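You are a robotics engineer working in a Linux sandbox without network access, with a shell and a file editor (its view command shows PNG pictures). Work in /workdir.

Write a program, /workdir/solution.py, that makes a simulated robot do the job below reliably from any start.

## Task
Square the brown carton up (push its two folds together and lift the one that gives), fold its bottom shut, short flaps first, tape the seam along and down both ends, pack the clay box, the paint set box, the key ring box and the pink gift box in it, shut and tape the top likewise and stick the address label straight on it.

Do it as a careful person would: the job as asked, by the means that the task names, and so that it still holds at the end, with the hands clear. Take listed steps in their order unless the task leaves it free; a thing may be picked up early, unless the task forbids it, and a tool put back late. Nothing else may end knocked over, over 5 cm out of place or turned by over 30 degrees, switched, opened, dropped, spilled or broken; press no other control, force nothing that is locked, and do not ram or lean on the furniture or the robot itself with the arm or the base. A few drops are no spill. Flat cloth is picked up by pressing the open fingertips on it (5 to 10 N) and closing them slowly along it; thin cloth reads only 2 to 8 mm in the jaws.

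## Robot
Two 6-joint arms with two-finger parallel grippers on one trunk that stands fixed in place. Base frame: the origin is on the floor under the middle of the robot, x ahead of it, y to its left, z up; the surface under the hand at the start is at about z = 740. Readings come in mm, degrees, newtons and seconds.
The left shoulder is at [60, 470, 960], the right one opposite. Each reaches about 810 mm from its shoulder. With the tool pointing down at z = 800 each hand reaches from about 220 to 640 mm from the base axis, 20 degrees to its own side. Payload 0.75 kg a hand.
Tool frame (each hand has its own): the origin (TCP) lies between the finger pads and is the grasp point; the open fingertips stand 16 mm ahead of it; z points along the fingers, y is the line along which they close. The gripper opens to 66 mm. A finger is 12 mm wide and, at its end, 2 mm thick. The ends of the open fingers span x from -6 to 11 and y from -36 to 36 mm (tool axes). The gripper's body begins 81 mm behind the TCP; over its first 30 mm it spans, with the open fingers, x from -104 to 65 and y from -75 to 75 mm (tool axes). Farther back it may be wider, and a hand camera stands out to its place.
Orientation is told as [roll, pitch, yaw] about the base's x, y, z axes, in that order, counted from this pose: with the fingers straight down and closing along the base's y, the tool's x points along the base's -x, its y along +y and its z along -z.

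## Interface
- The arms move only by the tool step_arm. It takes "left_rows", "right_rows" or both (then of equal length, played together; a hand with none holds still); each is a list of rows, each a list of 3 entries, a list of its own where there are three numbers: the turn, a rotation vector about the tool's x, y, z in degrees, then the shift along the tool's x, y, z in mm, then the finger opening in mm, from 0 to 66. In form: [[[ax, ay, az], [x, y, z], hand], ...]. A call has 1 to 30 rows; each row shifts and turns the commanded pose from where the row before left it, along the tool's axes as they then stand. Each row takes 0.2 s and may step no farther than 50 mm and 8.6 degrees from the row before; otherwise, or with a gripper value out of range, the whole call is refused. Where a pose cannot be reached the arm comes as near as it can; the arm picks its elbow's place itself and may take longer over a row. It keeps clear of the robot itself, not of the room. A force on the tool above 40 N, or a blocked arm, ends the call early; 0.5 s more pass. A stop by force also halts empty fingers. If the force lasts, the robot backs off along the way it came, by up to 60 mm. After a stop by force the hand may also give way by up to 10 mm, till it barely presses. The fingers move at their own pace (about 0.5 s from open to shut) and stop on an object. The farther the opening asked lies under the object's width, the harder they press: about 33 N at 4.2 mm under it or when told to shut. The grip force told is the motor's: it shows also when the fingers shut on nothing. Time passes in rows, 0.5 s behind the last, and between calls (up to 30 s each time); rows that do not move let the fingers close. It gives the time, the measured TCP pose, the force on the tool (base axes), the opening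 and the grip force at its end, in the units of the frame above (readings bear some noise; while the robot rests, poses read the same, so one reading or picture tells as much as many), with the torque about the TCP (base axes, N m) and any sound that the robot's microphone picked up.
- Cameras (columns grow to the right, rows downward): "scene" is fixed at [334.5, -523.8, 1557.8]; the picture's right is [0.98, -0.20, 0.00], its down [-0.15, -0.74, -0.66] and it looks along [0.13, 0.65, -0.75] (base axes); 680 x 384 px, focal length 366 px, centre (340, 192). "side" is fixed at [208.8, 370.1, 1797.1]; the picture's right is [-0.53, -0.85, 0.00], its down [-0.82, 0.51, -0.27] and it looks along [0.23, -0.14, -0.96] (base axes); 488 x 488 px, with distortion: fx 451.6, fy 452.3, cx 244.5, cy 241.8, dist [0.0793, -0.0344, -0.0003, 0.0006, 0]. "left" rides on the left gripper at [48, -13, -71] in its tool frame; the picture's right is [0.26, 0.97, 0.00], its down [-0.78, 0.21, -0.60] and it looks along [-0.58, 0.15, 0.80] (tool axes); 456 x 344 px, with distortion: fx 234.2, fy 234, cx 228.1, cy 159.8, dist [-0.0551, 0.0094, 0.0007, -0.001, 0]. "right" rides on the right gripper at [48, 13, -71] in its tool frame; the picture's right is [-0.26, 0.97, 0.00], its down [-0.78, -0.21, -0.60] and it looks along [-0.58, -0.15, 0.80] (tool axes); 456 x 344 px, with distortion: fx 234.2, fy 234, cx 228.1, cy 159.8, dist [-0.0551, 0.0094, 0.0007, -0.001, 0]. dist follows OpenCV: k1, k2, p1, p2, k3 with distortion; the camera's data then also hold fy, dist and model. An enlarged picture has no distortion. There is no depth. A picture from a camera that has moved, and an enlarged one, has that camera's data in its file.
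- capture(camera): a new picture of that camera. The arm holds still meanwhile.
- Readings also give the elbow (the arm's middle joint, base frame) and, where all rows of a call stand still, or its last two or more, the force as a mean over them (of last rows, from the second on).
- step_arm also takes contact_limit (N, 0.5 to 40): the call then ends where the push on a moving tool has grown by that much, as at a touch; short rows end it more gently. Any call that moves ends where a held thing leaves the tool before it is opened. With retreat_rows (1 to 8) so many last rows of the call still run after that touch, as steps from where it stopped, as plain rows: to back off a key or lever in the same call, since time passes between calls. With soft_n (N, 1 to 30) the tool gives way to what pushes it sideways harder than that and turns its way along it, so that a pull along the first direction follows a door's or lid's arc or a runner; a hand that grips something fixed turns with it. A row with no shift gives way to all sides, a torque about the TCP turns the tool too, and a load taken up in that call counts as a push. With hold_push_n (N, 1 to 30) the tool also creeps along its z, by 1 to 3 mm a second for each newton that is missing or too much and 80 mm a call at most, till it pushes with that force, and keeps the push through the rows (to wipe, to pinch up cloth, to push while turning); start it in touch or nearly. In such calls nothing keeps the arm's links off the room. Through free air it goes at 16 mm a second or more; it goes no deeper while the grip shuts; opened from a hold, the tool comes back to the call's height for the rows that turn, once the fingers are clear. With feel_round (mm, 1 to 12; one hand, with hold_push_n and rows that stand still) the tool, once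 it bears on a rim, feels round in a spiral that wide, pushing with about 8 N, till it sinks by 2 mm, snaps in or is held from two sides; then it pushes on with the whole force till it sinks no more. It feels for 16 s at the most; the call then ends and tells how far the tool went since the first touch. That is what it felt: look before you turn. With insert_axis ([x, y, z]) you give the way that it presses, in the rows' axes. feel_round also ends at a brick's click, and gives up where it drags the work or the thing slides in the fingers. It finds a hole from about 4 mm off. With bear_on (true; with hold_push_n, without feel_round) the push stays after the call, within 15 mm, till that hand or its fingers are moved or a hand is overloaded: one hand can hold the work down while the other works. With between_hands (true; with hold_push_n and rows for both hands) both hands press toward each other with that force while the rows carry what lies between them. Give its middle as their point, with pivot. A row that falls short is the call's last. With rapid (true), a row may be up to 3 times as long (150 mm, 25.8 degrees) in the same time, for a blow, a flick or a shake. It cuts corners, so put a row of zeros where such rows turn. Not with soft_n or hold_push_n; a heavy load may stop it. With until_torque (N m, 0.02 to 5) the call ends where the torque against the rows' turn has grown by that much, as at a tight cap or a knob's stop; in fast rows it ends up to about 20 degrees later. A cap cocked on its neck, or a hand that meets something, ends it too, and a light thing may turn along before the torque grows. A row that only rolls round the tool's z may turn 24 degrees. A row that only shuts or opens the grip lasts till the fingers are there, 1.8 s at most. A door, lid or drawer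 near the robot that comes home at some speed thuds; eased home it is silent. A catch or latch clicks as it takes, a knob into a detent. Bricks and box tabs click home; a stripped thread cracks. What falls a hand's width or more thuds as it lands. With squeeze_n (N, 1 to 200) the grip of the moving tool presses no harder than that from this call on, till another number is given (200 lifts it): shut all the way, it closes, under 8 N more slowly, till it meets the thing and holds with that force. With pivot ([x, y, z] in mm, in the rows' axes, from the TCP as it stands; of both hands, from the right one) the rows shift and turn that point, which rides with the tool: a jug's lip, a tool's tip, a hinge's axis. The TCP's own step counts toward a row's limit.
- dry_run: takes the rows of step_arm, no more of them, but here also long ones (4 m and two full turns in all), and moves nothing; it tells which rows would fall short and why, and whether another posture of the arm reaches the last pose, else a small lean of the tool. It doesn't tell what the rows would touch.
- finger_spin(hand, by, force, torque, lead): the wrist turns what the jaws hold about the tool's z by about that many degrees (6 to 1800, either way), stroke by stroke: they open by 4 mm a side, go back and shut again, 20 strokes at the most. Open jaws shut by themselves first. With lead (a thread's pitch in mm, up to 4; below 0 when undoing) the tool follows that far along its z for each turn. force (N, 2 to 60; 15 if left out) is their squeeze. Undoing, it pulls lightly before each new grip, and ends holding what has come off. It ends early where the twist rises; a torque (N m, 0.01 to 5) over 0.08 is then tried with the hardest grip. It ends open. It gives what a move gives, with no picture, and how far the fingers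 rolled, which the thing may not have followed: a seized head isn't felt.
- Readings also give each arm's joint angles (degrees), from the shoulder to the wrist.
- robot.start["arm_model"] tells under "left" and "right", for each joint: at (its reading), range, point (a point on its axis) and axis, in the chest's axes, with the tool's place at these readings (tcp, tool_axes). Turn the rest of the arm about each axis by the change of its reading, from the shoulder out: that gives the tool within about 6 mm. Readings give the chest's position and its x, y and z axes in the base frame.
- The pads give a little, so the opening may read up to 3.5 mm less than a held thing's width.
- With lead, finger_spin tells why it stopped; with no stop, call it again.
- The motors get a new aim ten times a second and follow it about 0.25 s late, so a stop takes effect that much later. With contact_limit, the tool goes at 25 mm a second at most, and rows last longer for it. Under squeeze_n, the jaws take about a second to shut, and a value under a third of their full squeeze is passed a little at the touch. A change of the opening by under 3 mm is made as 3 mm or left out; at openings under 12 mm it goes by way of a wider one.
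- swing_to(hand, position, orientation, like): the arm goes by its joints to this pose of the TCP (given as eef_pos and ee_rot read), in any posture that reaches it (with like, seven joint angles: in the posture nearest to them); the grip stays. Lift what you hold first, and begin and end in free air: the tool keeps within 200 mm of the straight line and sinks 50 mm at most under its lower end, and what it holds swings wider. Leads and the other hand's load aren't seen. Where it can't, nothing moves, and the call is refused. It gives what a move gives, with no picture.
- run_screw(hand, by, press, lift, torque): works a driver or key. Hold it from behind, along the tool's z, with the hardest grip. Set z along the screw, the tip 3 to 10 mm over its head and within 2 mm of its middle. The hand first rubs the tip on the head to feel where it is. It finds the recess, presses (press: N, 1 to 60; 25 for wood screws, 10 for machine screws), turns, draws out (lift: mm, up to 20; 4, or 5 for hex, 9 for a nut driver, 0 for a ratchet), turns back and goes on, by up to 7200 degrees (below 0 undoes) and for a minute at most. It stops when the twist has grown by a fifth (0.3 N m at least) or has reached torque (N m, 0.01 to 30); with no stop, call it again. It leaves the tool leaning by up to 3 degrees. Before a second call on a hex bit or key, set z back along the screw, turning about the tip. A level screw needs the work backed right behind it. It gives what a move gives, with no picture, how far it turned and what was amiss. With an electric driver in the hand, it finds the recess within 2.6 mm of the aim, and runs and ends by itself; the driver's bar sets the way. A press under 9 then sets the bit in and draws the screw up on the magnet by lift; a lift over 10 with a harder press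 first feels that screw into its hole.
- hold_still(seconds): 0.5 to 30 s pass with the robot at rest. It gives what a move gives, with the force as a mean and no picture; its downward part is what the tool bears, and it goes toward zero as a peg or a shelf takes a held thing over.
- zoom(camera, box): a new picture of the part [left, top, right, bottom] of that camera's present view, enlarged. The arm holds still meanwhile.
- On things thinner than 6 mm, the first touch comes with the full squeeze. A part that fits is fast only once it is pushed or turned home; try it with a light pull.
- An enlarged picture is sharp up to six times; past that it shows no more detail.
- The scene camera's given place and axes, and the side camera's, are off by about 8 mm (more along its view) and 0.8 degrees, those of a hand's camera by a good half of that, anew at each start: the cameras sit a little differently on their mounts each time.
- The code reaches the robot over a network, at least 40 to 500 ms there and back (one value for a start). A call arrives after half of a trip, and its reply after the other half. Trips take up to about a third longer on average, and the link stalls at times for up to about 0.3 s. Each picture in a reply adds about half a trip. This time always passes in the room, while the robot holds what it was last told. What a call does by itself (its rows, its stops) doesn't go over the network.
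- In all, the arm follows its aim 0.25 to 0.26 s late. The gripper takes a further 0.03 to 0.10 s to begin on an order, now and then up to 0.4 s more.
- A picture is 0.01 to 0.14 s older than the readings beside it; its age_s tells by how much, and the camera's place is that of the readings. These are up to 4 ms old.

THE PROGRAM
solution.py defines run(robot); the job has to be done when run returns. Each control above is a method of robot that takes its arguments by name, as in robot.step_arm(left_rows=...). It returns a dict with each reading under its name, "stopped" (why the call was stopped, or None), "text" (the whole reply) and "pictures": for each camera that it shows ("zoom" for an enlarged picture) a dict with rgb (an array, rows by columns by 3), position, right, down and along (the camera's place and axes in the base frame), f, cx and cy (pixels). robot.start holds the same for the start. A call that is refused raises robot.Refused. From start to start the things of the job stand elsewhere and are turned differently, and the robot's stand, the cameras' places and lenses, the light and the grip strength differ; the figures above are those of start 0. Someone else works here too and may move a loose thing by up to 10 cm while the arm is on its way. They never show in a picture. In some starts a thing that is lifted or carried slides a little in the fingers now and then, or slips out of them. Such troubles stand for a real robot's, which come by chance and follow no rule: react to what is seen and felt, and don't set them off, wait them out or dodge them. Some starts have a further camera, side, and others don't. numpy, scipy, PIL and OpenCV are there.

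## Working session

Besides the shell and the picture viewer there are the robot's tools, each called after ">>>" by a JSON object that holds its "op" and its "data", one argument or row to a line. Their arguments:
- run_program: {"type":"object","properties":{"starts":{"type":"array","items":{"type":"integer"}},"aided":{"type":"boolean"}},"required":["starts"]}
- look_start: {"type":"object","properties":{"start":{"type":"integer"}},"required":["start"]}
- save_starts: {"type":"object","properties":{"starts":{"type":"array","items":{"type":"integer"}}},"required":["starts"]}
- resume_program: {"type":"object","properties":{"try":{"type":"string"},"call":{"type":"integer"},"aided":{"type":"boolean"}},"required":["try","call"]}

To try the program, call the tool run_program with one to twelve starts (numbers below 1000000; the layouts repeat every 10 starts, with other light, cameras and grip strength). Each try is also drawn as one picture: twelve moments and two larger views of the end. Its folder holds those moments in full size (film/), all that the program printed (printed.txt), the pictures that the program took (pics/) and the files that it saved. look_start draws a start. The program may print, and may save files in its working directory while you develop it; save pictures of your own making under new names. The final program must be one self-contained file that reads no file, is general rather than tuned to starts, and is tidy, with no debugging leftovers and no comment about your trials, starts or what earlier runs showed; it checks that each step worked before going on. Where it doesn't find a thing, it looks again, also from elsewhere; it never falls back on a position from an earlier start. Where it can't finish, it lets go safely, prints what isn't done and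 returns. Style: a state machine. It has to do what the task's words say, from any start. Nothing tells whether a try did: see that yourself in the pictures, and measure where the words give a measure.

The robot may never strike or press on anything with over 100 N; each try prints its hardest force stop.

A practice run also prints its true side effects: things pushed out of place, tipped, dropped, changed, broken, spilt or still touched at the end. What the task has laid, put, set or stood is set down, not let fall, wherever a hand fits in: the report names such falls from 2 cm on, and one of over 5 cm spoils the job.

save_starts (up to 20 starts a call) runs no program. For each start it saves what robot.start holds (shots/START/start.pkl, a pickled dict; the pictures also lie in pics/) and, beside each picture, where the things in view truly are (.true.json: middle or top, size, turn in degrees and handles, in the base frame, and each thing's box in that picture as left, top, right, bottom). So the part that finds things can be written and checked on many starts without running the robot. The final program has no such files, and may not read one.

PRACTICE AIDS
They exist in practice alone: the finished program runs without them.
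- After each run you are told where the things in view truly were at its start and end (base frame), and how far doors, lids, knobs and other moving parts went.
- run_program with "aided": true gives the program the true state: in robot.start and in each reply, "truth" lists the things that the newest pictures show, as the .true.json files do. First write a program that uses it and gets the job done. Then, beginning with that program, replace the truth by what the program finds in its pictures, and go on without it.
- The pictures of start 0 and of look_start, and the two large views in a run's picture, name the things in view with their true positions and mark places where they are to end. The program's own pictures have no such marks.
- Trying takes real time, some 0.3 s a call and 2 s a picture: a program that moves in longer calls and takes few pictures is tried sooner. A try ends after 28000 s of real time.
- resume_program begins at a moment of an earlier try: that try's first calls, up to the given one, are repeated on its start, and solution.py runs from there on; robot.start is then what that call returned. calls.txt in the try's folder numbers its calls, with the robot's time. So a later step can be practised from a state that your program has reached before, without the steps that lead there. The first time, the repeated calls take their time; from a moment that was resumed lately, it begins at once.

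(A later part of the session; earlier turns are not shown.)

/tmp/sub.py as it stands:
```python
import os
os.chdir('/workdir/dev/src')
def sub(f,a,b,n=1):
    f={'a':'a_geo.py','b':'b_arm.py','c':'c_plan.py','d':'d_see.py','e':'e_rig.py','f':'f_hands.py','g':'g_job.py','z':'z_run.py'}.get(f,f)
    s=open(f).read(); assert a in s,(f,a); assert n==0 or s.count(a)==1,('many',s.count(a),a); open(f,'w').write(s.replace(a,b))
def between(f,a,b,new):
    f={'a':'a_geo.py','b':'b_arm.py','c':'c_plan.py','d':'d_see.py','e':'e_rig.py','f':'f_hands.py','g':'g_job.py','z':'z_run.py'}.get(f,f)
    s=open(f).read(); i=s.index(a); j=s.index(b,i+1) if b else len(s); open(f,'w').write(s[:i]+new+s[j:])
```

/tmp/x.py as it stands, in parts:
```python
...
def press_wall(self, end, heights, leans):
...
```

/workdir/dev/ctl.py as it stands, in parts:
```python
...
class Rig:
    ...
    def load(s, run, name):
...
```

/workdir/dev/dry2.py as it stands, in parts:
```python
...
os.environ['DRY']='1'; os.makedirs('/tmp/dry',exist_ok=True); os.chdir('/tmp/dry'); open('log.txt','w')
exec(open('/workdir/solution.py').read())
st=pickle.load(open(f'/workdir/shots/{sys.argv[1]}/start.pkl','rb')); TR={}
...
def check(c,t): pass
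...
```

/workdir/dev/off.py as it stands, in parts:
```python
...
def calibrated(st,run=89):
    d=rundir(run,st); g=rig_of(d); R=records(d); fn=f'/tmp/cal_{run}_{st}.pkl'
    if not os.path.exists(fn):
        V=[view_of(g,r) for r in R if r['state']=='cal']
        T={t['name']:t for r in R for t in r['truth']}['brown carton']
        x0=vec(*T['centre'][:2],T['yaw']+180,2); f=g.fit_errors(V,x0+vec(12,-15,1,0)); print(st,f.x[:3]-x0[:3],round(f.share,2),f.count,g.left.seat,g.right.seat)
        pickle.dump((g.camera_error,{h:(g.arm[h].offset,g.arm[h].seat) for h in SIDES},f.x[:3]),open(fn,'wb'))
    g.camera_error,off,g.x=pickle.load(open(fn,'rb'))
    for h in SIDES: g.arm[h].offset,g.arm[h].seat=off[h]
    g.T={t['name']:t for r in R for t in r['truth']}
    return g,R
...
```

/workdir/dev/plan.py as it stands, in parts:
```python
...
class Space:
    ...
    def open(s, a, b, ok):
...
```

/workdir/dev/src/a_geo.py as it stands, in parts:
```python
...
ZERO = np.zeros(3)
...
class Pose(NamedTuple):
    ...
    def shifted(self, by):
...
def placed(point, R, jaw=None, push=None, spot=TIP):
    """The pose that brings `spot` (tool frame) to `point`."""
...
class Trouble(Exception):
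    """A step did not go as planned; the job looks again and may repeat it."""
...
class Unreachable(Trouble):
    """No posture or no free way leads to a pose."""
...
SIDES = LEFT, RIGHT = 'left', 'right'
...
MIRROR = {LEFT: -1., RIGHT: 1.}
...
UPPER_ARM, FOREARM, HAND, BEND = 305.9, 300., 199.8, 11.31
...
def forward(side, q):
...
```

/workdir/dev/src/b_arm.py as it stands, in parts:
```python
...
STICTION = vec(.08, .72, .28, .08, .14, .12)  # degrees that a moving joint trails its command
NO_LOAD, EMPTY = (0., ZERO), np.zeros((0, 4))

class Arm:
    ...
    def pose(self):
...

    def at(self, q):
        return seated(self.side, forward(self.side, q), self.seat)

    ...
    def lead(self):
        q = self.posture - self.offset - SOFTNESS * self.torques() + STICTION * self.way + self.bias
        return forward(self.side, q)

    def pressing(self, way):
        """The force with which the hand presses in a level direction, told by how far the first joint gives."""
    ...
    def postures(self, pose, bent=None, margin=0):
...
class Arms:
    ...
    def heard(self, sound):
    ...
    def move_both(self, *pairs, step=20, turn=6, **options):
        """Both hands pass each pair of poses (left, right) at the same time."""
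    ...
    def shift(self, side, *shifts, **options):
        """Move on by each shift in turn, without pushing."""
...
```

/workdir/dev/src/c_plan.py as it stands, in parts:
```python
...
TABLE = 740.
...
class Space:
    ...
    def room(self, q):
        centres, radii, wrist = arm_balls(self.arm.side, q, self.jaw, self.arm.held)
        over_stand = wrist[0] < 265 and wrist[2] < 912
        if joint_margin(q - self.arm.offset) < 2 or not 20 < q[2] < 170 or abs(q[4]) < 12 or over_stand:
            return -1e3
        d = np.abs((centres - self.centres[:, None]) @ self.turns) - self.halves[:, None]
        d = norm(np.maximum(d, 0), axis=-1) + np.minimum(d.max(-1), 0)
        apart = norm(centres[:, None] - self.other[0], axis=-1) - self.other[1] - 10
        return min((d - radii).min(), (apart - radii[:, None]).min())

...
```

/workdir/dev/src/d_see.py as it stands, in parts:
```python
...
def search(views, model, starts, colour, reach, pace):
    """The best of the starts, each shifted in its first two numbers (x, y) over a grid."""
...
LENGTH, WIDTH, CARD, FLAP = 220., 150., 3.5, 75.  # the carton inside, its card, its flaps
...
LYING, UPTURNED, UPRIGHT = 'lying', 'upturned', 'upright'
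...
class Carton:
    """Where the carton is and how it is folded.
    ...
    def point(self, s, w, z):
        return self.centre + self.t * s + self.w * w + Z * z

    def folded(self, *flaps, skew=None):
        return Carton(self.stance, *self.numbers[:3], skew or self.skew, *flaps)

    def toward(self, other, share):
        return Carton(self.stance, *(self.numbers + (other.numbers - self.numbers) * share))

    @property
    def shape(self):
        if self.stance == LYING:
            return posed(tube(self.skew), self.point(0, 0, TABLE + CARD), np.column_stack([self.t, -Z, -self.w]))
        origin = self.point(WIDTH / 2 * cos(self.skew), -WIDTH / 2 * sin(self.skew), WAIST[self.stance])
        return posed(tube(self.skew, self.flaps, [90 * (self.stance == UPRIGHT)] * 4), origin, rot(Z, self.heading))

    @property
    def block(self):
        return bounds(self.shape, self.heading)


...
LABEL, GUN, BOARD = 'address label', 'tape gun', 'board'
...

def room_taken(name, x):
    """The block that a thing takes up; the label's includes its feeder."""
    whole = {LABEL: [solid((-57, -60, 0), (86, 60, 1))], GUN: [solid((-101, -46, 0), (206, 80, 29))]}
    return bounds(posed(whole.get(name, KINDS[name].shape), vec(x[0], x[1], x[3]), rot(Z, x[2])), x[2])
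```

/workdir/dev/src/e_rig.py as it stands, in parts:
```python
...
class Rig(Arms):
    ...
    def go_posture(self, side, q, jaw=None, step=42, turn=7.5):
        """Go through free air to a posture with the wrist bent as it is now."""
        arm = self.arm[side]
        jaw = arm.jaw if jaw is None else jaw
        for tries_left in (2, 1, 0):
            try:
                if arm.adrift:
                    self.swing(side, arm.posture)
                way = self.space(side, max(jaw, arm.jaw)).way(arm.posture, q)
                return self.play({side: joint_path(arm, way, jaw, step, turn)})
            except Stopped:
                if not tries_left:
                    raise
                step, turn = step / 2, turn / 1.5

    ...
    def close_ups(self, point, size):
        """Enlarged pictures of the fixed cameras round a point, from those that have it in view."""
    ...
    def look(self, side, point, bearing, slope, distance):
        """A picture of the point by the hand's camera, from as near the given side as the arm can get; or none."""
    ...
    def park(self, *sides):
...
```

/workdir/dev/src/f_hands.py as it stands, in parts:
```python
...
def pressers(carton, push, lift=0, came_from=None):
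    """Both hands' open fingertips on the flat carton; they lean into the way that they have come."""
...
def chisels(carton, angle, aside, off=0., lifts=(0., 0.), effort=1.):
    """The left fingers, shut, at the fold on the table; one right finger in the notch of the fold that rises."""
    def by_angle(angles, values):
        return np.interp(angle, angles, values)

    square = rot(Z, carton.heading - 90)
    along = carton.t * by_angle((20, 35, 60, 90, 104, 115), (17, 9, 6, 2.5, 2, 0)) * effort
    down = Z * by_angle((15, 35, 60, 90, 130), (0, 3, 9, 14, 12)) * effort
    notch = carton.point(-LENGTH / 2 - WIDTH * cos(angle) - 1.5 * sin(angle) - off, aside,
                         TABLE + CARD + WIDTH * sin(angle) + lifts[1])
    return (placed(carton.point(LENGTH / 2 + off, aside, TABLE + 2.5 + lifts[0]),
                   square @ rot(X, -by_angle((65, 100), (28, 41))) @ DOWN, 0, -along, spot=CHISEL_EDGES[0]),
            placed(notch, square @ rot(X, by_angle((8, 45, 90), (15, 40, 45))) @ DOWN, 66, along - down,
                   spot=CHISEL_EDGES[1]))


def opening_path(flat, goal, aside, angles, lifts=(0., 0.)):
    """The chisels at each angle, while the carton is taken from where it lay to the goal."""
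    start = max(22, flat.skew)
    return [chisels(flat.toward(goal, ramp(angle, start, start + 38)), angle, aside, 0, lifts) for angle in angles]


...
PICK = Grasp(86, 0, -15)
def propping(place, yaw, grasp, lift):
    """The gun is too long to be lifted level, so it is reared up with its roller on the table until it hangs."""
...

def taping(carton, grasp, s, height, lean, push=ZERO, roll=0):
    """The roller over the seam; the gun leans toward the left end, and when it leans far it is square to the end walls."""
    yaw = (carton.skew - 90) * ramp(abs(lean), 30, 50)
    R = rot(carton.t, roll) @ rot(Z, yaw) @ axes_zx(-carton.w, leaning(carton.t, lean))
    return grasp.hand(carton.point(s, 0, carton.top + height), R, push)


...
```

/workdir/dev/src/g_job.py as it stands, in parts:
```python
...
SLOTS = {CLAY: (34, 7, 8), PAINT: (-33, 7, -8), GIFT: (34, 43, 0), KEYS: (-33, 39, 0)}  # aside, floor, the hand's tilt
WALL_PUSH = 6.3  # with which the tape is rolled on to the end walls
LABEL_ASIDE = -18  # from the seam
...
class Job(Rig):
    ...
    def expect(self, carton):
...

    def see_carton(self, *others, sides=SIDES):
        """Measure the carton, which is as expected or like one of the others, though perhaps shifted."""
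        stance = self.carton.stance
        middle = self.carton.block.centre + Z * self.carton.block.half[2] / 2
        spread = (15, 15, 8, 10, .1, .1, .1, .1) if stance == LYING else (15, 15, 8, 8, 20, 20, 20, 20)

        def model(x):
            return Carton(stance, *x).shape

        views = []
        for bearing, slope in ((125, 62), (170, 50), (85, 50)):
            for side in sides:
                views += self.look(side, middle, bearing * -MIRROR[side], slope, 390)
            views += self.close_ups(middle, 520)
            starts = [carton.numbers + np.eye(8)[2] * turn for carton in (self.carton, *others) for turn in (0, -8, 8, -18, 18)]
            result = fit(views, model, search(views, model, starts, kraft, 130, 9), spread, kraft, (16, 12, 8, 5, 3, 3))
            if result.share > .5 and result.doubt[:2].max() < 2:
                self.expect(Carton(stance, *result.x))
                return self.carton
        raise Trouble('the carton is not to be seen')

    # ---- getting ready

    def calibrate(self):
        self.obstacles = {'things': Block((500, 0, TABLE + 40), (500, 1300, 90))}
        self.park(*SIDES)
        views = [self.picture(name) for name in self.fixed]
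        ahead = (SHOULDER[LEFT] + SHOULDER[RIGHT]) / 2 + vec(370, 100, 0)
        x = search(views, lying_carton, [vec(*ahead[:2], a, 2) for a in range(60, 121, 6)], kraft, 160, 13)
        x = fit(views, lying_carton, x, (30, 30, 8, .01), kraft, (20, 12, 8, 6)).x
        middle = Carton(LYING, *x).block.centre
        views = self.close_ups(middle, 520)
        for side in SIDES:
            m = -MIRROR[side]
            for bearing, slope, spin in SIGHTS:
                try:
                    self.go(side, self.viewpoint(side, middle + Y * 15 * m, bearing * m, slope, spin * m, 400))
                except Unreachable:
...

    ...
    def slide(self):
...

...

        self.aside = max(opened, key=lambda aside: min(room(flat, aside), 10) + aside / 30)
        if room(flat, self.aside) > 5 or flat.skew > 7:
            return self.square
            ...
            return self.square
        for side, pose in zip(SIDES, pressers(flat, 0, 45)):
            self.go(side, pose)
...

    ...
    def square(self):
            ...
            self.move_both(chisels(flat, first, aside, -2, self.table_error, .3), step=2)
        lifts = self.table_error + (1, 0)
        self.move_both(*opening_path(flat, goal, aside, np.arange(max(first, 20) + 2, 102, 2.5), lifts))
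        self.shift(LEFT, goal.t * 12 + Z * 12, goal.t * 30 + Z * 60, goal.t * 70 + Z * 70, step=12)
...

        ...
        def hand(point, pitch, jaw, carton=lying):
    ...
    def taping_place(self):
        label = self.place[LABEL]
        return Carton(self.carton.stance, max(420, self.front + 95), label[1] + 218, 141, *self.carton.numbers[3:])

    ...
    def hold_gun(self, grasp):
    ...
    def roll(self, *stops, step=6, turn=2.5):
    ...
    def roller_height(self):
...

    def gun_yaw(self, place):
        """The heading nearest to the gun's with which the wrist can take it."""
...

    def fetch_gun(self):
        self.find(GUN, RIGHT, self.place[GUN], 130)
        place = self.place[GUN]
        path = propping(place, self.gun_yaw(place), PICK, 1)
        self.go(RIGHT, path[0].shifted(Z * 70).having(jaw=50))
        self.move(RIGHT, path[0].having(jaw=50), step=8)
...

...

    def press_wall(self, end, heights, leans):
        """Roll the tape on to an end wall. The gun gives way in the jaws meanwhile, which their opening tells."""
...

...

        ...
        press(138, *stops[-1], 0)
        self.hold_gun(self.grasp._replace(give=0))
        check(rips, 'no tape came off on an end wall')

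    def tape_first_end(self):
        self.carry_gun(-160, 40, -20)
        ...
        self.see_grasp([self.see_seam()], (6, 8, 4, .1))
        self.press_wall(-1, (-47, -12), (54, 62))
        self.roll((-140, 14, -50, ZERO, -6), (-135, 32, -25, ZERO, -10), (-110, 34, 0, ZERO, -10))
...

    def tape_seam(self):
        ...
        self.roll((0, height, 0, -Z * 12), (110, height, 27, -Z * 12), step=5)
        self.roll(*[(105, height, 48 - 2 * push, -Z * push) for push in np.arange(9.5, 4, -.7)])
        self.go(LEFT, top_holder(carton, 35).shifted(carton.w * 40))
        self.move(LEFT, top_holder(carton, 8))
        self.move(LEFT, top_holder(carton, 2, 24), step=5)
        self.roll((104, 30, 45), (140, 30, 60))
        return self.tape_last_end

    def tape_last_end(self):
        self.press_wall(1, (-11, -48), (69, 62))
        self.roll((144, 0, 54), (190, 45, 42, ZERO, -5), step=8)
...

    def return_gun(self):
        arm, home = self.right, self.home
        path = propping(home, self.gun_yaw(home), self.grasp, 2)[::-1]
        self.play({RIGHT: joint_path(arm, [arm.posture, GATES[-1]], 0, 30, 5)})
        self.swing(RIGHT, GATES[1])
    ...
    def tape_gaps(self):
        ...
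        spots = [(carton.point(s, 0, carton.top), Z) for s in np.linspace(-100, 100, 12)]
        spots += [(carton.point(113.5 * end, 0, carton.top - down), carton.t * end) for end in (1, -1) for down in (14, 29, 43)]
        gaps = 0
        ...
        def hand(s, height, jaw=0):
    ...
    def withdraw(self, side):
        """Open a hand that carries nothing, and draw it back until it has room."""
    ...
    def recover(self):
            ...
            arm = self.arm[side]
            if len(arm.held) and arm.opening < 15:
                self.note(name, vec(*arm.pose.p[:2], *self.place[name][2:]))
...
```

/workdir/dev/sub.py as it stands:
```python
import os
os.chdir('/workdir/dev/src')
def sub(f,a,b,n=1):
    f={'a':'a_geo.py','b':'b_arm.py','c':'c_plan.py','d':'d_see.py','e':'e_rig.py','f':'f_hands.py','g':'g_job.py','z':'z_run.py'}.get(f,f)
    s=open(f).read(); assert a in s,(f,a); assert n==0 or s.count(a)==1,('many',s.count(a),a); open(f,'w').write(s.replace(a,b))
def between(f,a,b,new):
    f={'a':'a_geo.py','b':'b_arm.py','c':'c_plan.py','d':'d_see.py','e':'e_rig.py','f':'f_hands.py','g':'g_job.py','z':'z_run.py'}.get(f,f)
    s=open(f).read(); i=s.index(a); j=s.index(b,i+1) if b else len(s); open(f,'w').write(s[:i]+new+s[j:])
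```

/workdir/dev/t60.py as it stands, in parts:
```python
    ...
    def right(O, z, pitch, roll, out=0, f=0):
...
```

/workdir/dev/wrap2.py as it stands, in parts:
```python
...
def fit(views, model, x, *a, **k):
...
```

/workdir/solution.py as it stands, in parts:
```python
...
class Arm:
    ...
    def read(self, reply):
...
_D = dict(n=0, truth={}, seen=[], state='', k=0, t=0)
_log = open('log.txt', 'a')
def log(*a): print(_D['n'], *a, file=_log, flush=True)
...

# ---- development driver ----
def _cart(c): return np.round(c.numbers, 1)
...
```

```bash
cd /workdir/runs; grep -E "fit|END|truth" 104_start34/log.txt | cut -c1-220; ls 104_start34 104_start34/pics | tail -20; cd /workdir/dev; cat insp.py; cat off.py; python - <<'E'
import re
exec(open('/workdir/solution.py').read().split('# ---- development driver')[0].replace("open('log.txt', 'a')","open('/dev/null','a')"))
import glob
for f in sorted(glob.glob('/workdir/runs/104_start34/ck_*')):
    d,state,D=pickle.load(open(f,'rb')); print(f, d['carton'].numbers, {k:(v.get('centre'),v.get('yaw')) for k,v in D['truth'].items() if k in('brown carton inside','brown carton')})
E
```

```text
167    fit 1 [82.3 -7.6 -8.8 -0. ] doubt [0.3 0.5 0.9 0.1] share 0.74 227
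232    fit 1 [82.4 -7.6 -8.8  0. ] doubt [0.1 0.1 0.1 0.1] share 0.62 117
327 END C[366.0, -96.0, 866.0] y-39.0 t90 clay box[341.0, 411.0, 765.0] y111.0 t0 paint set[417.0, 436.0, 763.0] y104.0 t0 key ring [493.0, 461.0, 761.0] y114.0 t0 pink gift[568.0, 487.0, 767.0] y101.0 t0 address l[469.0
328 END C[366.0, -96.0, 866.0] y-39.0 t90 clay box[341.0, 411.0, 765.0] y111.0 t0 paint set[417.0, 436.0, 763.0] y104.0 t0 key ring [493.0, 461.0, 761.0] y114.0 t0 pink gift[568.0, 487.0, 767.0] y101.0 t0 address l[469.0
353_right.json
353_right.png
355_right.json
355_right.png
357_right.json
357_right.png
359_right.json
359_right.png
361_right.json
361_right.png
366_right.json
366_right.png
367_scene.json
367_scene.png
368_side.json
368_side.png
369_zoom.json
369_zoom.png
370_zoom.json
370_zoom.png
"""rectified pictures of the tape at each inspection: python insp.py RUN starts..."""
exec(open('/workdir/dev/off.py').read())
import re
rows=[]
for st in sys.argv[2:]:
    d=rundir(int(sys.argv[1]),int(st)); R=[r for r in records(d) if r['state']=='inspect_tape']; L=open(d+'/log.txt').read().split('\n')
    groups=[]
    for r in R:
        if not groups or r['n']-groups[-1][-1]['n']>8: groups.append([])
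        groups[-1].append(r)
    row=[]
    for g in groups[-2:] if len(groups)>2 else groups:
        n0,n1=g[0]['n'],g[-1]['n']; fs=[l for l in L if ' fit ' in l and n0<=int(l.split()[0])<=n1 and len(l.split('[')[1].split(']')[0].split())==8]
        if not fs: continue
        x=[float(v) for v in fs[-1].split('[')[1].split(']')[0].split()]; nf=int(fs[-1].split()[0])
        up=any('STATE flip' in l and int(l.split()[0])<n0 for l in L); c=Carton(UPRIGHT if up else UPTURNED,*x)
        V=[plain(r) for r in g if r['n']>nf]
        def rect(P,out):
            best=None
            for v in V:
                px=v.project(P); ok=np.isfinite(v.sample(brightness,px)).mean(); m=P.reshape(-1,3).mean(0); sc=ok**3*(unit(v.pose.p-m)@out)*v.focus[0]/norm(v.pose.p-m)
                if best is None or sc>best[0]: best=(sc,cv2.remap(v.rgb[...,::-1],*(px-.5).astype(np.float32).transpose(2,0,1),cv2.INTER_LINEAR))
            return best[1]
        w=np.arange(-45,46.)[:,None,None]
        a=rect(c.point(-113.5+w*cos(c.skew)*-1,w,c.top-np.arange(80,0,-1.)[None,:,None]),-c.t); b=rect(c.point(np.arange(-113,114.)[None,:,None],w,c.top),Z); e=rect(c.point(113.5+w*cos(c.skew)*-1,w,c.top-np.arange(0,80.)[None,:,None]),c.t)
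        im=np.ascontiguousarray(np.pad(np.hstack([a,b,e]),((2,2),(4,4),(0,0)))); cv2.putText(im,f'{st} {"top" if up else "bot"}',(5,12),0,.4,(255,255,255),1); row.append(im)
    rows+=row+[np.zeros((95,395,3),np.uint8)]*(2-len(row))
mosaic(rows,4 if len(rows)>8 else 2,395 if len(rows)>8 else 600)
"""offline helpers: load a run's recorded views"""
import glob,pickle,time,sys,itertools,os,json
exec(''.join(open(f).read() for f in sorted(glob.glob('/workdir/dev/src/[a-y]_*.py'))))
np.set_printoptions(precision=2,suppress=True,linewidth=200)
def records(d):
    out=[]
    with open(d+'/views.pkl','rb') as f:
        while True:
            try: r=pickle.load(f)
            except EOFError: break
            out.append(r)
    return out
def rundir(run,st): return glob.glob(f'/workdir/runs/{run:03d}_start{st}')[0]
def rig_of(d):
    class Rb: start=pickle.load(open(d+'/start.pkl','rb'))
    return Rig(Rb)
def view_of(g,r):
    p=dict(r['pic']); p['rgb']=cv2.imdecode(p['rgb'],1)
    for a in g.arm.values(): a.read(r['reply'])
    v=g.prepared(View(r['camera'],p)); v.rgb=p['rgb']; v.n=r['n']; v.truth={t['name']:t for t in r['truth']}; return v
def draw(v,shapes=(),pts=(),blind=True,scale=1,step=4):
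    im=np.dstack([v.light*3*c for c in (v.blue,v.green,v.red)]).clip(0,255).astype(np.uint8)
    if blind: im[v.blind>0,0]=160
    im=cv2.resize(im,None,fx=scale,fy=scale,interpolation=cv2.INTER_CUBIC)
    cols=[(0,255,0),(255,0,255),(0,255,255),(255,255,0),(0,0,255)]
    for i,sh in enumerate(shapes):
        w,wh,o=outline(sh,v.pose.p,step)
        for u in v.project(points_of(sh,w,wh))*scale:
            if np.abs(u).max()<1e4: cv2.circle(im,(int(u[0]),int(u[1])),0 if scale<1.5 else 1,cols[i%5],-1)
    for p in pts:
        u=v.project(np.asarray(p,float))*scale; cv2.drawMarker(im,(int(u[0]),int(u[1])),(0,0,255),0,8,1)
    cv2.putText(im,f'{getattr(v,"n","")} {v.camera}',(3,12),0,.45,(0,255,255),1)
    return im
def mosaic(ims,cols,w=456,path='/workdir/pics/m.png'):
    ims=[cv2.resize(im,(w,int(im.shape[0]*w/im.shape[1])),interpolation=cv2.INTER_AREA) for im in ims]; rows=[]
    for i in range(0,len(ims),cols):
        r=ims[i:i+cols]; h=max(x.shape[0] for x in r)
        rows.append(np.hstack([np.pad(x,((0,h-x.shape[0]),(0,0),(0,0))) for x in r]+[np.zeros((h,w,3),np.uint8)]*(cols-len(r))))
    cv2.imwrite(path,np.vstack(rows))
STARTS=list(range(10))+[15,18]
def calibrated(st,run=89):
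    d=rundir(run,st); g=rig_of(d); R=records(d); fn=f'/tmp/cal_{run}_{st}.pkl'
    if not os.path.exists(fn):
        V=[view_of(g,r) for r in R if r['state']=='cal']
        T={t['name']:t for r in R for t in r['truth']}['brown carton']
        x0=vec(*T['centre'][:2],T['yaw']+180,2); f=g.fit_errors(V,x0+vec(12,-15,1,0)); print(st,f.x[:3]-x0[:3],round(f.share,2),f.count,g.left.seat,g.right.seat)
        pickle.dump((g.camera_error,{h:(g.arm[h].offset,g.arm[h].seat) for h in SIDES},f.x[:3]),open(fn,'wb'))
    g.camera_error,off,g.x=pickle.load(open(fn,'rb'))
    for h in SIDES: g.arm[h].offset,g.arm[h].seat=off[h]
    g.T={t['name']:t for r in R for t in r['truth']}
    return g,R
def truth_block(t): 
    s=vec(*t['size']); return posed([solid(-s/2,s/2)],vec(*t['centre']),rot(Z,t['yaw']))
BOXN=['clay box','paint set box','key ring box','pink gift box']
def plain(r):
    p=dict(r['pic']); p['rgb']=cv2.imdecode(p['rgb'],1); v=View(r['camera'],p); v.pose=Pose(*r['pose']); v.blind=cv2.imdecode(r['blind'],0); v.n=r['n']; v.rgb=p['rgb']; v.truth={t['name']:t for t in r['truth']}; v.tool={h:Pose(*x) for h,x in r['tool'].items()}; v.reply=r['reply']; v.state=r['state']; return v
def true_grasp(v):
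    t=v.truth['red tape gun']; hand=v.tool[RIGHT]; u=hand.R.T@(vec(*t['centre'])-vec(*t['handles'][0]))
    sl=math.degrees(math.atan2(u[0],u[2])); give=math.degrees(math.atan2(-u[1],math.hypot(u[0],u[2])))-10.25
    G=Grasp(sl,0,0,give).gun.R; nip=G.T@(NIP-(hand.R.T@(vec(*t['centre'])-hand.p)-G@vec(48.5,17,0)))
    return vec(sl,nip[0],nip[2],give,nip[1])
def heat(a,lo,hi): return cv2.applyColorMap((np.nan_to_num(ramp(a,lo,hi))*255).astype(np.uint8),cv2.COLORMAP_TURBO)
/workdir/runs/104_start34/ck_165_tape_first_end_331.7.pkl [420.9 -35.5 140.3  87.9 100.   90.  100.   90. ] {'brown carton': ([364.0, -97.0, 866.0], -39.0), 'brown carton inside': (None, -39.0)}
/workdir/runs/104_start34/ck_231_tape_seam_384.6.pkl [416.2 -41.1 140.6  87.9 100.   90.  100.   90. ] {'brown carton': ([364.0, -97.0, 866.0], -39.0), 'brown carton inside': (None, -39.0)}
/workdir/runs/104_start34/ck_248_tape_last_end_420.5.pkl [415.9 -41.5 140.4  87.9 100.   90.  100.   90. ] {'brown carton': ([364.0, -97.0, 866.0], -39.0), 'brown carton inside': (None, -39.0)}
/workdir/runs/104_start34/ck_326_return_gun_476.6.pkl [415.9 -41.5 140.4  87.9 100.   90.  100.   90. ] {'brown carton': ([364.0, -97.0, 866.0], -39.0), 'brown carton inside': (None, -39.0)}
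```

```bash
cd /workdir/dev
python - <<'E'
exec(open('/workdir/dev/sub.py').read())
between('g','    def press_wall(self','    def tape_first_end','''    def press_wall(self, end, first, last):
        """Press the tape on to an end wall at spots from the first height and lean to the last, zigzag over its middle."""
        inward, s, sag, rips = -self.carton.t * end, 124, 0, 0

        def press(*stops, step=3):
            self.roll(*[((s + off) * end, height + sag, lean * end, inward * push, 0, aside) for off, push in stops],
                      step=step, turn=2)
            self.hold_gun(self.grasp._replace(give=-end * np.interp(self.right.opening - self.snug, *GIVING)))

        height, lean, aside = *first, 0
        press((19, 0), step=8)
        for height, lean, aside in np.column_stack([np.linspace(first, last, 6), (4, -4) * 3]):
            press((6, 0), (1, 2))
            for _ in range(3):
                sag = np.clip(sag - .6 * (self.roller_height() - height), -10, 12)
                press((0, WALL_PUSH))
                rips += self.heard('rip')
                lacking = WALL_PUSH - self.right.pressing(inward)
                s = np.clip(s - 1.5 * lacking, 116, 132)
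                if lacking < .5 and abs(self.roller_height() - height) < 4:
                    break
            self.shift(RIGHT, -inward * 6)
        self.shift(RIGHT, Z * 4 - inward * 8)
        self.hold_gun(self.grasp._replace(give=0))
        check(rips, 'no tape came off on an end wall')

''')
sub('g','self.press_wall(-1, (-47, -12), (54, 62))','self.press_wall(-1, (-47, 54), (-13, 62))')
sub('g','self.press_wall(1, (-11, -48), (69, 62))','self.press_wall(1, (-13, 72), (-47, 62))')
sub('g','WALL_PUSH = 6.3  # with which the tape is rolled on to the end walls','''WALL_PUSH = 5.6  # with which the tape is pressed on to the end walls
GIVING = (0, .5, 2, 4.5, 7.5), (0, 2.7, 8.7, 16.3, 23.5)  # how far the gun prises the jaws open, and turns in them''')
sub('f','def taping(carton, grasp, s, height, lean, push=ZERO, roll=0):','def taping(carton, grasp, s, height, lean, push=ZERO, roll=0, aside=0):')
sub('f','return grasp.hand(carton.point(s, 0, carton.top + height), R, push)','return grasp.hand(carton.point(s, aside, carton.top + height), R, push)')
sub('f','''-Z * push)



def top_holder''','''-Z * push)


def top_holder''')
# guard
sub('b','''        return forward(self.side, q)

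    def pressing''','''        pose = forward(self.side, q)
        wrist = pose.p - pose.R[:, 2] * HAND
        return pose.shifted(Z * max(0, WRIST_FLOOR - wrist[2]) * (wrist[0] < STAND_EDGE))

    def pressing''')
sub('b','NO_LOAD, EMPTY = (0., ZERO), np.zeros((0, 4))','''STAND_EDGE, WRIST_FLOOR = 255, 903.5  # behind this x, the robot takes its wrists no lower than this z
NO_LOAD, EMPTY = (0., ZERO), np.zeros((0, 4))''')
sub('c','wrist[0] < 265 and wrist[2] < 912','wrist[0] < STAND_EDGE + 10 and wrist[2] < WRIST_FLOOR + 8')
# gun path
between('g','    def gun_yaw(self','    def fetch_gun','''    def gun_path(self, place, grasp, lift):
        """The way to rear the gun up, from the heading nearest to its own with which the wrist can take it."""
        for yaw in np.arange(place[2], place[2] - 25, -1):
            path = propping(place, yaw, grasp, lift)
            if all(self.right.postures(pose, 1, 4) for pose in path):
                return path
        raise Unreachable('the hand cannot turn to the tape gun')

''')
sub('g','''        place = self.place[GUN]
        path = propping(place, self.gun_yaw(place), PICK, 1)
''','''        path = self.gun_path(self.place[GUN], PICK, 1)
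''')
sub('g','''        path = propping(home, self.gun_yaw(home), self.grasp, 2)[::-1]
''','''        self.hold_gun(self.grasp._replace(give=0))
        path = self.gun_path(home, self.grasp, 2)[::-1]
''')
sub('g','for down in (14, 29, 43)]','for down in (14, 31, 48)]')
E
cat dry2.py | head -60; cat dry_extra.py
```

```text
"""kinematic dry run with a perfect fake robot and true places"""
import sys,pickle,os,json,glob,numpy as np
os.environ['DRY']='1'; os.makedirs('/tmp/dry',exist_ok=True); os.chdir('/tmp/dry'); open('log.txt','w')
exec(open('/workdir/solution.py').read())
st=pickle.load(open(f'/workdir/shots/{sys.argv[1]}/start.pkl','rb')); TR={}
for f in glob.glob(f'/workdir/runs/089_start{sys.argv[1]}/views.pkl'):
    with open(f,'rb') as f:
        try:
            while 1: TR.update({t['name']:t for t in pickle.load(f)['truth']})
        except EOFError: pass
class Fake:
    start=st
    class Refused(Exception): pass
M={}; SKIP={}
def _fake(s,name,**kw):
    _D['n']+=1
    for h,a in s.arm.items(): a.reading=a.posture-a.offset; a.opening=a.jaw
    return dict(st,text='',stopped=None)
Arms.call=_fake
_row=Arm.row
def _dry_row(s,pose):
    r=_row(s,pose); q=s.posture; f=sys._getframe(1); names=[]
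    line=0
    while f: names.append(f.f_code.co_name); line=f.f_lineno if f.f_code.co_name==_D['state'] else line; job=f.f_locals.get("job"); f=f.f_back if not job else None
    if 'go_posture' not in names:
        m=M.setdefault((_D['state'],s.side),{}); at='@%d %s'%(line,np.round(pose.p).astype(int))
        def low(k,v,n=''): m[k]=min(m.get(k,(1e9,'')),(round(v),n+at))
        low('q3',q[2]); low('q5',abs(q[4])); low('joint',joint_margin(q))
        for n,b in list(job.obstacles.items())+[('room%d'%i,b) for i,b in enumerate(ROOM[1:])]:
            if n!=CARTON and n not in SKIP.get(_D['state'],()): low('room',clearance(pose,[b]),n)
        c,rad,w=arm_balls(s.side,q,s.jaw,s.held); o=job.arm[OTHER[s.side]]; c2,r2,_=arm_balls(o.side,o.posture,o.jaw,o.held)
        if 'move_both' not in names: low('other',(norm(c[:,None]-c2,axis=-1)-rad[:,None]-r2).min())
        if w[0]<265: low('wrist',w[2])
    return r
Arm.row=_dry_row
def check(c,t): pass
Rig.picture=lambda s,c:None
Rig.close_ups=lambda s,p,z:[]
def true_place(name):
    t=TR[{GUN:'red tape gun',BOARD:'order ware board'}.get(name,name)]; O=vec(*t['centre']); yaw=t['yaw']+(90 if name in(LABEL,BOARD) else 0)
    if name==GUN: O=O-rot(Z,yaw)@vec(48.5,17,0)
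    return vec(O[0],O[1],yaw,KINDS[name].height)
def locate(views,name,near,reach): return Fit(true_place(name),np.zeros(4),1,999)
def search(views,model,starts,*a): return starts[0]
def fit(views,model,x,*a,**k): return Fit(np.array(x),np.zeros(8),1,999)
def _cal(s):
    t=TR['brown carton']; s.obstacles={'things':Block((500,0,780),(500,1300,90))}; s.park(*SIDES); s.expect(Carton(LYING,*t['centre'][:2],t['yaw']+180,2)); return s.survey
Job.calibrate=_cal
_ex=Job.expect
def _dry_ex(s,c): log('   expect',c.stance,c.numbers); _ex(s,c)
Job.expect=_dry_ex
_save=lambda *a:None
if os.path.exists('/workdir/dev/dry_extra.py'): exec(open('/workdir/dev/dry_extra.py').read())
t0=time.time(); run(Fake)
LOW=dict(q3=45,q5=20,joint=12,room=10,other=5,wrist=912)
for k,m in M.items():
    bad=[f'{a} {b[0]} {b[1]};' for a,b in m.items() if b[0]<LOW[a] or len(sys.argv)>2]
    if bad: print(' ',*k,*bad)
print(sys.argv[1],'calls',_D['n'],'cpu',round(time.time()-t0))
SKIP={'fetch_gun':(GUN,),'return_gun':(GUN,),'take_box':BOXES+(BOARD,),'put_box':BOXES+(BOARD,),'fetch_label':(LABEL,)}
Job.see_seam=lambda s:None
Job.tape_gaps=lambda s:0
```

```bash
cd /workdir/runs; for s in 36 32; do echo == $s; awk '/STATE square/{f=1} /STATE stand_up/{if(f){exit}} f' 102_start$s/log.txt | cut -c1-210 | head -48; done
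```

```text
== 36
85 STATE square t 169.4 tries 0
88   L1375 l e[-0.3  0.5 -0.1] o0.0 F[-1  2  3] q[133  25] r e[ 0.2 -0.1  0.9] o65.9 F[1 2 4] q[113  31]
89   L1376 l e[-0.3  1.   1.8] o0.0 F[-9 10 19] q[133  25] r e[-0.2  0.2  2.2] o65.9 F[-2 -2 11] q[113  29]
90   L1379 l e[-0.   1.7 -0.4] o0.0 F[-6  5 10] q[133  25] r e[1.2 0.8 0.6] o65.9 F[-5 -6  2] q[113  30]
91   L1380 l e[ 0.3  1.7 -0.4] o0.0 F[-7  7 11] q[132  25] r e[-0.3 -1.  -1.9] o65.9 F[2 1 2] q[113  30]
92   L1380 l e[ 1.1  0.5 -0.2] o0.0 F[-4  7 12] q[132  24] r e[1.1 0.9 0.6] o65.9 F[ 1  1 -5] q[113  30]
93   L1380 l e[ 1.   0.6 -0.2] o0.0 F[-4  8 12] q[132  24] r e[1.2 0.7 1. ] o65.9 F[ 6  6 -6] q[113  30]
94   L1381 l e[ 1.4  3.5 -0.1] o0.0 F[-2 10  5] q[132  24] r e[-1.5  1.8  0.9] o65.9 F[-3 -9  3] q[111  31]
95   L1384 l e[ 0.3 -2.4 -0.1] o0.0 F[ 3 13  0] q[132  24] r e[-2.6  1.4  0.2] o65.9 F[ 8 -5 -6] q[112  30]
96   L1386 l e[-1.7 -3.3 -0.4] o0.0 F[ 3 13  1] q[132  24] r e[-2.7  1.   0.6] o65.9 F[ 6 -7 -1] q[115  32]
96    table_error [-1.6 -1.5]
97 !! step_arm Stopped stopped in row 7 (left hand): the force on the tool passed its limit at 40 N (the readings are from after the stop); the commanded pose is now the measured one [('l', array([324. , 198.7,
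97   L1404 l e[0. 0. 0.] o0.0 F[ 2 -1 -1] q[128  24] r e[0. 0. 0.] o65.9 F[-3 -6  3] q[119  34]
97 FAILED square Stopped('stopped in row 7 (left hand): the force on the tool passed its limit at 40 N (the readings are from after the stop); the commanded pose is now the measured one') 
97 STATE recover t 198.8 tries 0
98   L1847 l e[-0.2 -3.5  4.3] o16.7 F[-2  0  7] q[128  25]
99   L1847 l e[-1.4  2.6 -4.3] o19.6 F[  6  -2 -10] q[128  25]
100   L1847 l e[-1.   1.3 -2.6] o19.8 F[ 6 -3 -7] q[130  28]
101   L1847 r e[-0.9  0.4 -1. ] o65.9 F[-2 -5  3] q[119  34]
103   NOTE heard: thud
105 STATE slide t 214.8 tries 0
111    fit 4 [369.5 127.7  85.9  10.    0.    0.    0.    0. ] doubt [0.3 0.3 0.1 0.2] share 0.46 244
117    fit 8 [369.5 127.7  86.    9.9   0.    0.    0.    0. ] doubt [0.2 0.2 0.1 0.1] share 0.52 589
117    truth C[369.0, 127.0, 742.0] y-94.0 t0 rbf=0 Bw=169 rw=10 fbf=0 lbf=0 rtf=0 Btf=0 lw=10
117 STATE square t 229.8 tries 1
120   L1400 l e[-0.1 -1.9  7.7] o0.0 F[-12  10  29] q[128  31] r e[0.2 0.4 0.4] o65.9 F[1 0 4] q[108  33]
121 !! step_arm Stopped stopped in row 1 (left hand): the force on the tool passed its limit at 41 N (the readings are from after the stop); the commanded pose is now the measured one [('l', array([349.7, 252.1
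121   L1401 l e[0. 0. 0.] o0.0 F[-5  1  4] q[128  32]
121 FAILED square Stopped('stopped in row 1 (left hand): the force on the tool passed its limit at 41 N (the readings are from after the stop); the commanded pose is now the measured one') 
121 STATE recover t 243.6 tries 0
122   L1847 l e[-1.2 -3.8  3.1] o19.2 F[-4 -2  6] q[128  32]
123   L1847 l e[-0.8  0.1 -2.6] o19.9 F[ 6 -3 -8] q[128  32]
124   L1847 l e[-1.1  0.5 -2.9] o19.9 F[ 7 -4 -7] q[129  37]
125   L1847 r e[0.3 0.2 0.3] o65.9 F[ 0 -1 -1] q[108  33]
126   L1847 r e[-1.2  0.  -3. ] o65.9 F[ 0  1 -7] q[108  34]
127   L1847 r e[-3.1 -2.  -4.3] o65.9 F[ 2  2 -6] q[109  40]
131 STATE slide t 261.9 tries 0
137    fit 4 [369.5 128.3  86.    9.7   0.    0.    0.    0. ] doubt [0.3 0.3 0.1 0.2] share 0.49 284
143    fit 8 [369.5 127.9  86.    9.8   0.    0.    0.    0. ] doubt [0.2 0.2 0.1 0.1] share 0.54 634
143    truth C[369.0, 127.0, 742.0] y-94.0 t0 rbf=0 Bw=169 rw=10 lbf=0 fbf=0 Btf=0 rtf=0 lw=10
143 STATE square t 277.6 tries 2
146   L1400 l e[ 0.2 -0.2  8.2] o0.0 F[-12   9  29] q[128  32] r e[ 0.3 -2.  -0.1] o65.9 F[2 1 4] q[108  33]
147 !! step_arm Stopped stopped in row 1 (left hand): the force on the tool passed its limit at 45 N (the readings are from after the stop); the commanded pose is now the measured one [('l', array([350.5, 254. 
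147   L1401 l e[0. 0. 0.] o0.0 F[1 0 3] q[128  32] r e[0. 0. 0.] o65.9 F[-2 -1  0] q[108  32]
147 FAILED square Stopped('stopped in row 1 (left hand): the force on the tool passed its limit at 45 N (the readings are from after the stop); the commanded pose is now the measured one') 
147 STATE recover t 291.5 tries 0
148   L1847 l e[-0.1 -3.3  2.7] o19.2 F[-1 -1  8] q[128  32]
149   L1847 l e[-1.5  0.3 -3.8] o19.9 F[ 6 -3 -9] q[128  33]
== 32
85 STATE square t 163.7 tries 0
88   L1375 l e[-1.8  0.5 -0.8] o0.0 F[-1  1  4] q[127  26] r e[-0.4 -0.4 -0.1] o66.1 F[2 1 4] q[113  31]
89   L1376 l e[-2.3  0.1  2. ] o0.0 F[-10   9  15] q[127  26] r e[ 0.2 -0.7  2.6] o66.1 F[-4 -4 14] q[113  30]
90   L1379 l e[-0.4  1.2 -0.3] o0.0 F[-7  5  6] q[127  26] r e[-1.2 -1.5 -1.9] o66.1 F[-5 -6  4] q[113  31]
91   L1380 l e[-0.6  1.5 -0.4] o0.0 F[-6  6  8] q[127  26] r e[-0.6  0.8 -1.2] o66.1 F[ 1  1 -6] q[113  31]
92   L1380 l e[-0.6 -1.7  0.1] o0.0 F[-4  3  5] q[127  26] r e[2.1 2.1 1.4] o66.1 F[-2 -1 -7] q[112  31]
93   L1380 l e[-1.2 -1.3 -0.4] o0.0 F[-3  1  3] q[127  26] r e[2.2 0.1 0.6] o66.1 F[ 6  6 -8] q[113  31]
94   L1381 l e[-0.8  0.4 -0.2] o0.0 F[-9 10  8] q[126  25] r e[ 0.3 -1.6 -0.3] o66.1 F[-4 -9  4] q[111  31]
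95   L1384 l e[-1.  -1.7 -0.4] o0.0 F[ 4 11 -2] q[126  25] r e[-0.8  0.6 -0.9] o66.1 F[ 9 -4 -6] q[112  31]
96   L1386 l e[-2.2 -2.3 -0.6] o0.0 F[ 3 12 -1] q[126  25] r e[-2.1  1.9  1.1] o66.1 F[ 8 -6 -3] q[115  33]
96    table_error [-1.5 -1.1]
97 !! step_arm Stopped stopped in row 8 (left hand): the force on the tool passed its limit at 40 N (the readings are from after the stop); the commanded pose is now the measured one [('l', array([345.2, 187.3,
97   L1404 l e[0. 0. 0.] o0.0 F[1 0 0] q[121  27] r e[0. 0. 0.] o66.1 F[-4 -6  2] q[118  36]
97 FAILED square Stopped('stopped in row 8 (left hand): the force on the tool passed its limit at 40 N (the readings are from after the stop); the commanded pose is now the measured one') 
97 STATE recover t 192.4 tries 0
98   L1847 l e[ 0.6 -4.8  5.3] o17.4 F[0 0 8] q[121  27]
99   L1847 l e[-0.8  1.8 -3.7] o19.7 F[ 5 -1 -9] q[121  28]
100   L1847 l e[-0.5  0.8 -1.6] o19.7 F[ 7 -3 -8] q[123  31]
101   L1847 r e[-0.4  0.5 -0.3] o66.1 F[-2 -4  2] q[118  36]
103   NOTE heard: thud
105 STATE slide t 208.3 tries 0
111    fit 4 [380.4  89.8  87.3   6.6   0.    0.    0.    0. ] doubt [0.5 0.2 0.2 0.4] share 0.57 273
111    truth Bbf=0 lbf=-1 Bw=173 lw=6 fbf=1 Btf=0 ltf=0 ftf=0
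114   L1355 l e[-0.5  1.9  1. ] o65.2 F[-4  5 16] q[87 52] r e[-0.4 -0.3  2.5] o65.0 F[ 0  0 17] q[83 55]
115   L1356 l e[4.8 2.6 1.1] o65.8 F[11 -7  2] q[91 50] r e[ 4.3 -0.8  2.5] o65.8 F[8 9 3] q[84 54]
116   L1357 l e[-1.5  1.2 -1.7] o65.8 F[ 0  0 -7] q[90 59] r e[-1.1  0.2 -2.9] o66.1 F[ 1  0 -6] q[83 61]
116 STATE slide t 229.0 tries 0
122    fit 4 [365.2  89.3  89.7   3.3   0.    0.    0.    0. ] doubt [0.6 0.3 0.2 0.5] share 0.48 205
128    fit 8 [365.5  89.4  89.7   3.1   0.    0.    0.    0. ] doubt [0.2 0.2 0.1 0.2] share 0.57 508
128    truth C[361.0, 89.0, 742.0] y-90.0 t0 Bbf=0 fbf=1 Bw=176 lbf=-1 Btf=0 lw=3 ltf=0
128 STATE square t 242.7 tries 1
131   L1375 l e[-2.1  0.3 -2.3] o0.0 F[-4  2  5] q[127  27] r e[ 0.1 -0.1 -0.6] o66.1 F[1 2 4] q[113  31]
132   L1376 l e[0.6 0.  1.4] o0.0 F[-9 11 20] q[127  26] r e[ 0.1 -0.8  2.4] o66.1 F[-2 -3 13] q[113  29]
133   L1379 l e[0.6 0.1 0.2] o0.0 F[-8  6 11] q[127  26] r e[-0.9 -2.4 -1.8] o66.1 F[-5 -6  4] q[113  30]
134   L1380 r e[ 0.   0.8 -0.2] o66.1 F[ 0 -1 -4] q[112  30]
135   L1381 l e[ 0.5  8.6 -0.3] o0.0 F[-14  22  22] q[126  26] r e[-5.3  6.7  1.2] o66.1 F[-5 -5  3] q[111  31]
136   L1384 l e[-1.6  1.2  0.1] o0.0 F[ 2 14  1] q[126  26] r e[-5.3  4.9 -1.1] o66.1 F[ 7 -5 -6] q[111  31]
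137   L1386 l e[-9.3 -7.1  0.2] o0.0 F[-1  8 -2] q[126  26] r e[-7.3 12.7  4.2] o66.1 F[ 7  1 -3] q[114  32]
138   L1388 l e[-5.9 -4.1  0.6] o0.0 F[-2  4  2] q[126  26] r e[-4.5  4.2  1.7] o66.1 F[-4 -8  6] q[112  31]
139   L1389 l e[-2.1  0.4 -2.6] o0.0 F[ 0  0 -7] q[127  32] r e[-1.4  1.2 -0. ] o66.1 F[ 0  2 -5] q[112  39]
139    table_error [-2.  -1.4]
139 FAILED square Trouble('the walls did not part') 
139 STATE recover t 275.5 tries 0
140   L1847 l e[-1.8  0.6 -2. ] o20.0 F[ 2 -1 -4] q[127  32]
141   L1847 r e[-1.1  1.6  1.4] o66.1 F[ 2  2 -6] q[112  39]
143 STATE slide t 284.1 tries 0
149    fit 4 [365.2  87.6  90.4   9.1   0.    0.    0.    0. ] doubt [0.5 0.2 0.2 0.4] share 0.53 235
149    truth C[362.0, 87.0, 742.0] y-89.0 t0 Bbf=0 lbf=0 Bw=171 lw=9 fbf=1 Btf=0 ltf=0 ftf=0
```

```bash
cd /workdir/dev; python - <<'E'
exec(open('/workdir/dev/sub.py').read())
sub('f','''    return (placed(carton.point(LENGTH / 2 + off, aside, TABLE + 2.5 + lifts[0]),
''','''    return (placed(carton.point(LENGTH / 2 + off, aside, TABLE + by_angle((20, 30, 60), (2.5, 5.5, 9.5)) + lifts[0]),
''')
sub('f','start = max(22, flat.skew)','start = max(34, flat.skew)')
sub('g','''        lifts = self.table_error + (1, 0)
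        self.move_both(*opening_path(flat, goal, aside, np.arange(max(first, 20) + 2, 102, 2.5), lifts))''','''        self.move_both(*opening_path(flat, goal, aside, np.arange(max(first, 20) + 2, 102, 2.5), self.table_error))''')
sub('g','> 5 or flat.skew > 7:','> 5 or flat.skew > 18:')
sub('g','pressers(flat, 0, 45)','pressers(flat, 0, 60)')
sub('g','''        for side in SIDES:
            self.withdraw(side)
        self.park(*SIDES)''','''        for side in (RIGHT, LEFT):
            self.withdraw(side)
        self.park(*SIDES)''')
sub('g','max(420, self.front + 95), label[1] + 218','max(420, self.front + 68), label[1] + 218')
between('g','    def see_carton(self','    # ---- getting ready','''    def see_carton(self, *others, sides=SIDES):
        """Measure the carton, which is as expected or like one of the others, though perhaps shifted."""
        guesses, views = (self.carton, *others), []
        middle = self.carton.block.centre + Z * self.carton.block.half[2] / 2
        for bearing, slope in ((125, 62), (170, 50), (85, 50)):
            for side in sides:
                views += self.look(side, middle, bearing * -MIRROR[side], slope, 390)
            views += self.close_ups(middle, 520)
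            results = {guess.stance: None for guess in guesses}
            for stance in results:
                results[stance] = locate_carton(views, [guess for guess in guesses if guess.stance == stance])
            stance, result = max(results.items(), key=lambda item: item[1].share)
            if result.share > .47 and result.doubt[:2].max() < 2:
                self.expect(Carton(stance, *result.x))
                return self.carton
        raise Trouble('the carton is not to be seen')

''')
sub('g','''            results = {guess.stance: None for guess in guesses}
            for stance in results:
                results[stance] = locate_carton(views, [guess for guess in guesses if guess.stance == stance])
            stance, result = max(results.items(), key=lambda item: item[1].share)
''','''            results = {stance: locate_carton(views, [guess for guess in guesses if guess.stance == stance])
                       for stance in {guess.stance for guess in guesses}}
            stance, result = max(results.items(), key=lambda item: item[1].share)
''')
sub('d','''def room_taken(''','''def locate_carton(views, guesses):
    """Find the carton near one of several guesses, which all have the same stance."""
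    stance = guesses[0].stance

    def model(x):
        return Carton(stance, *x).shape

    starts = [guess.numbers + np.eye(8)[2] * turn for guess in guesses for turn in (0, -8, 8, -18, 18)]
    spread = (15, 15, 8, 10, .1, .1, .1, .1) if stance == LYING else (15, 15, 8, 8, 20, 20, 20, 20)
    return fit(views, model, search(views, model, starts, kraft, 130, 9), spread, kraft, (16, 12, 8, 5, 3, 3))


def room_taken(''')
sub('e','''                if not tries_left:
''','''                if not tries_left or arm.has_dropped:
''')
sub('b','''    def at(self, q):''','''    @property
    def has_dropped(self):
        return len(self.held) and self.opening < 15

    def at(self, q):''')
sub('g','if len(arm.held) and arm.opening < 15:','if arm.has_dropped:')
E
grep -n "def stand_up" -A28 src/g_job.py | head -5; grep -h "fit 4\|fit 3\|fit 2" /workdir/runs/102_start3*/log.txt | awk '{for(i=1;i<=NF;i++) if($i=="share") print $(i+1)}' | sort | uniq -c | head -30
```

```text
212:    def stand_up(self):
213-        """Pinch the top wall by its bottom flap and tip the tube on end, bottom up."""
214-        lying = self.carton
215-        goal = Carton(UPTURNED, max(385, self.front + 60), 32, 108, 74)
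216-        start = lying.point(70 - WIDTH * cos(lying.skew), -47, TABLE + CARD + WIDTH * sin(lying.skew) + CARD / 2)
      1 0.25
      1 0.26
      1 0.46
      1 0.47
      2 0.48
      3 0.49
      2 0.50
      2 0.51
      2 0.53
      1 0.54
      1 0.55
      2 0.56
      2 0.57
      2 0.58
      2 0.59
      4 0.60
      6 0.61
      3 0.62
      3 0.63
      6 0.64
      4 0.65
      6 0.66
      9 0.67
      4 0.68
      8 0.69
      8 0.70
      5 0.71
      6 0.72
      5 0.73
      9 0.74
```

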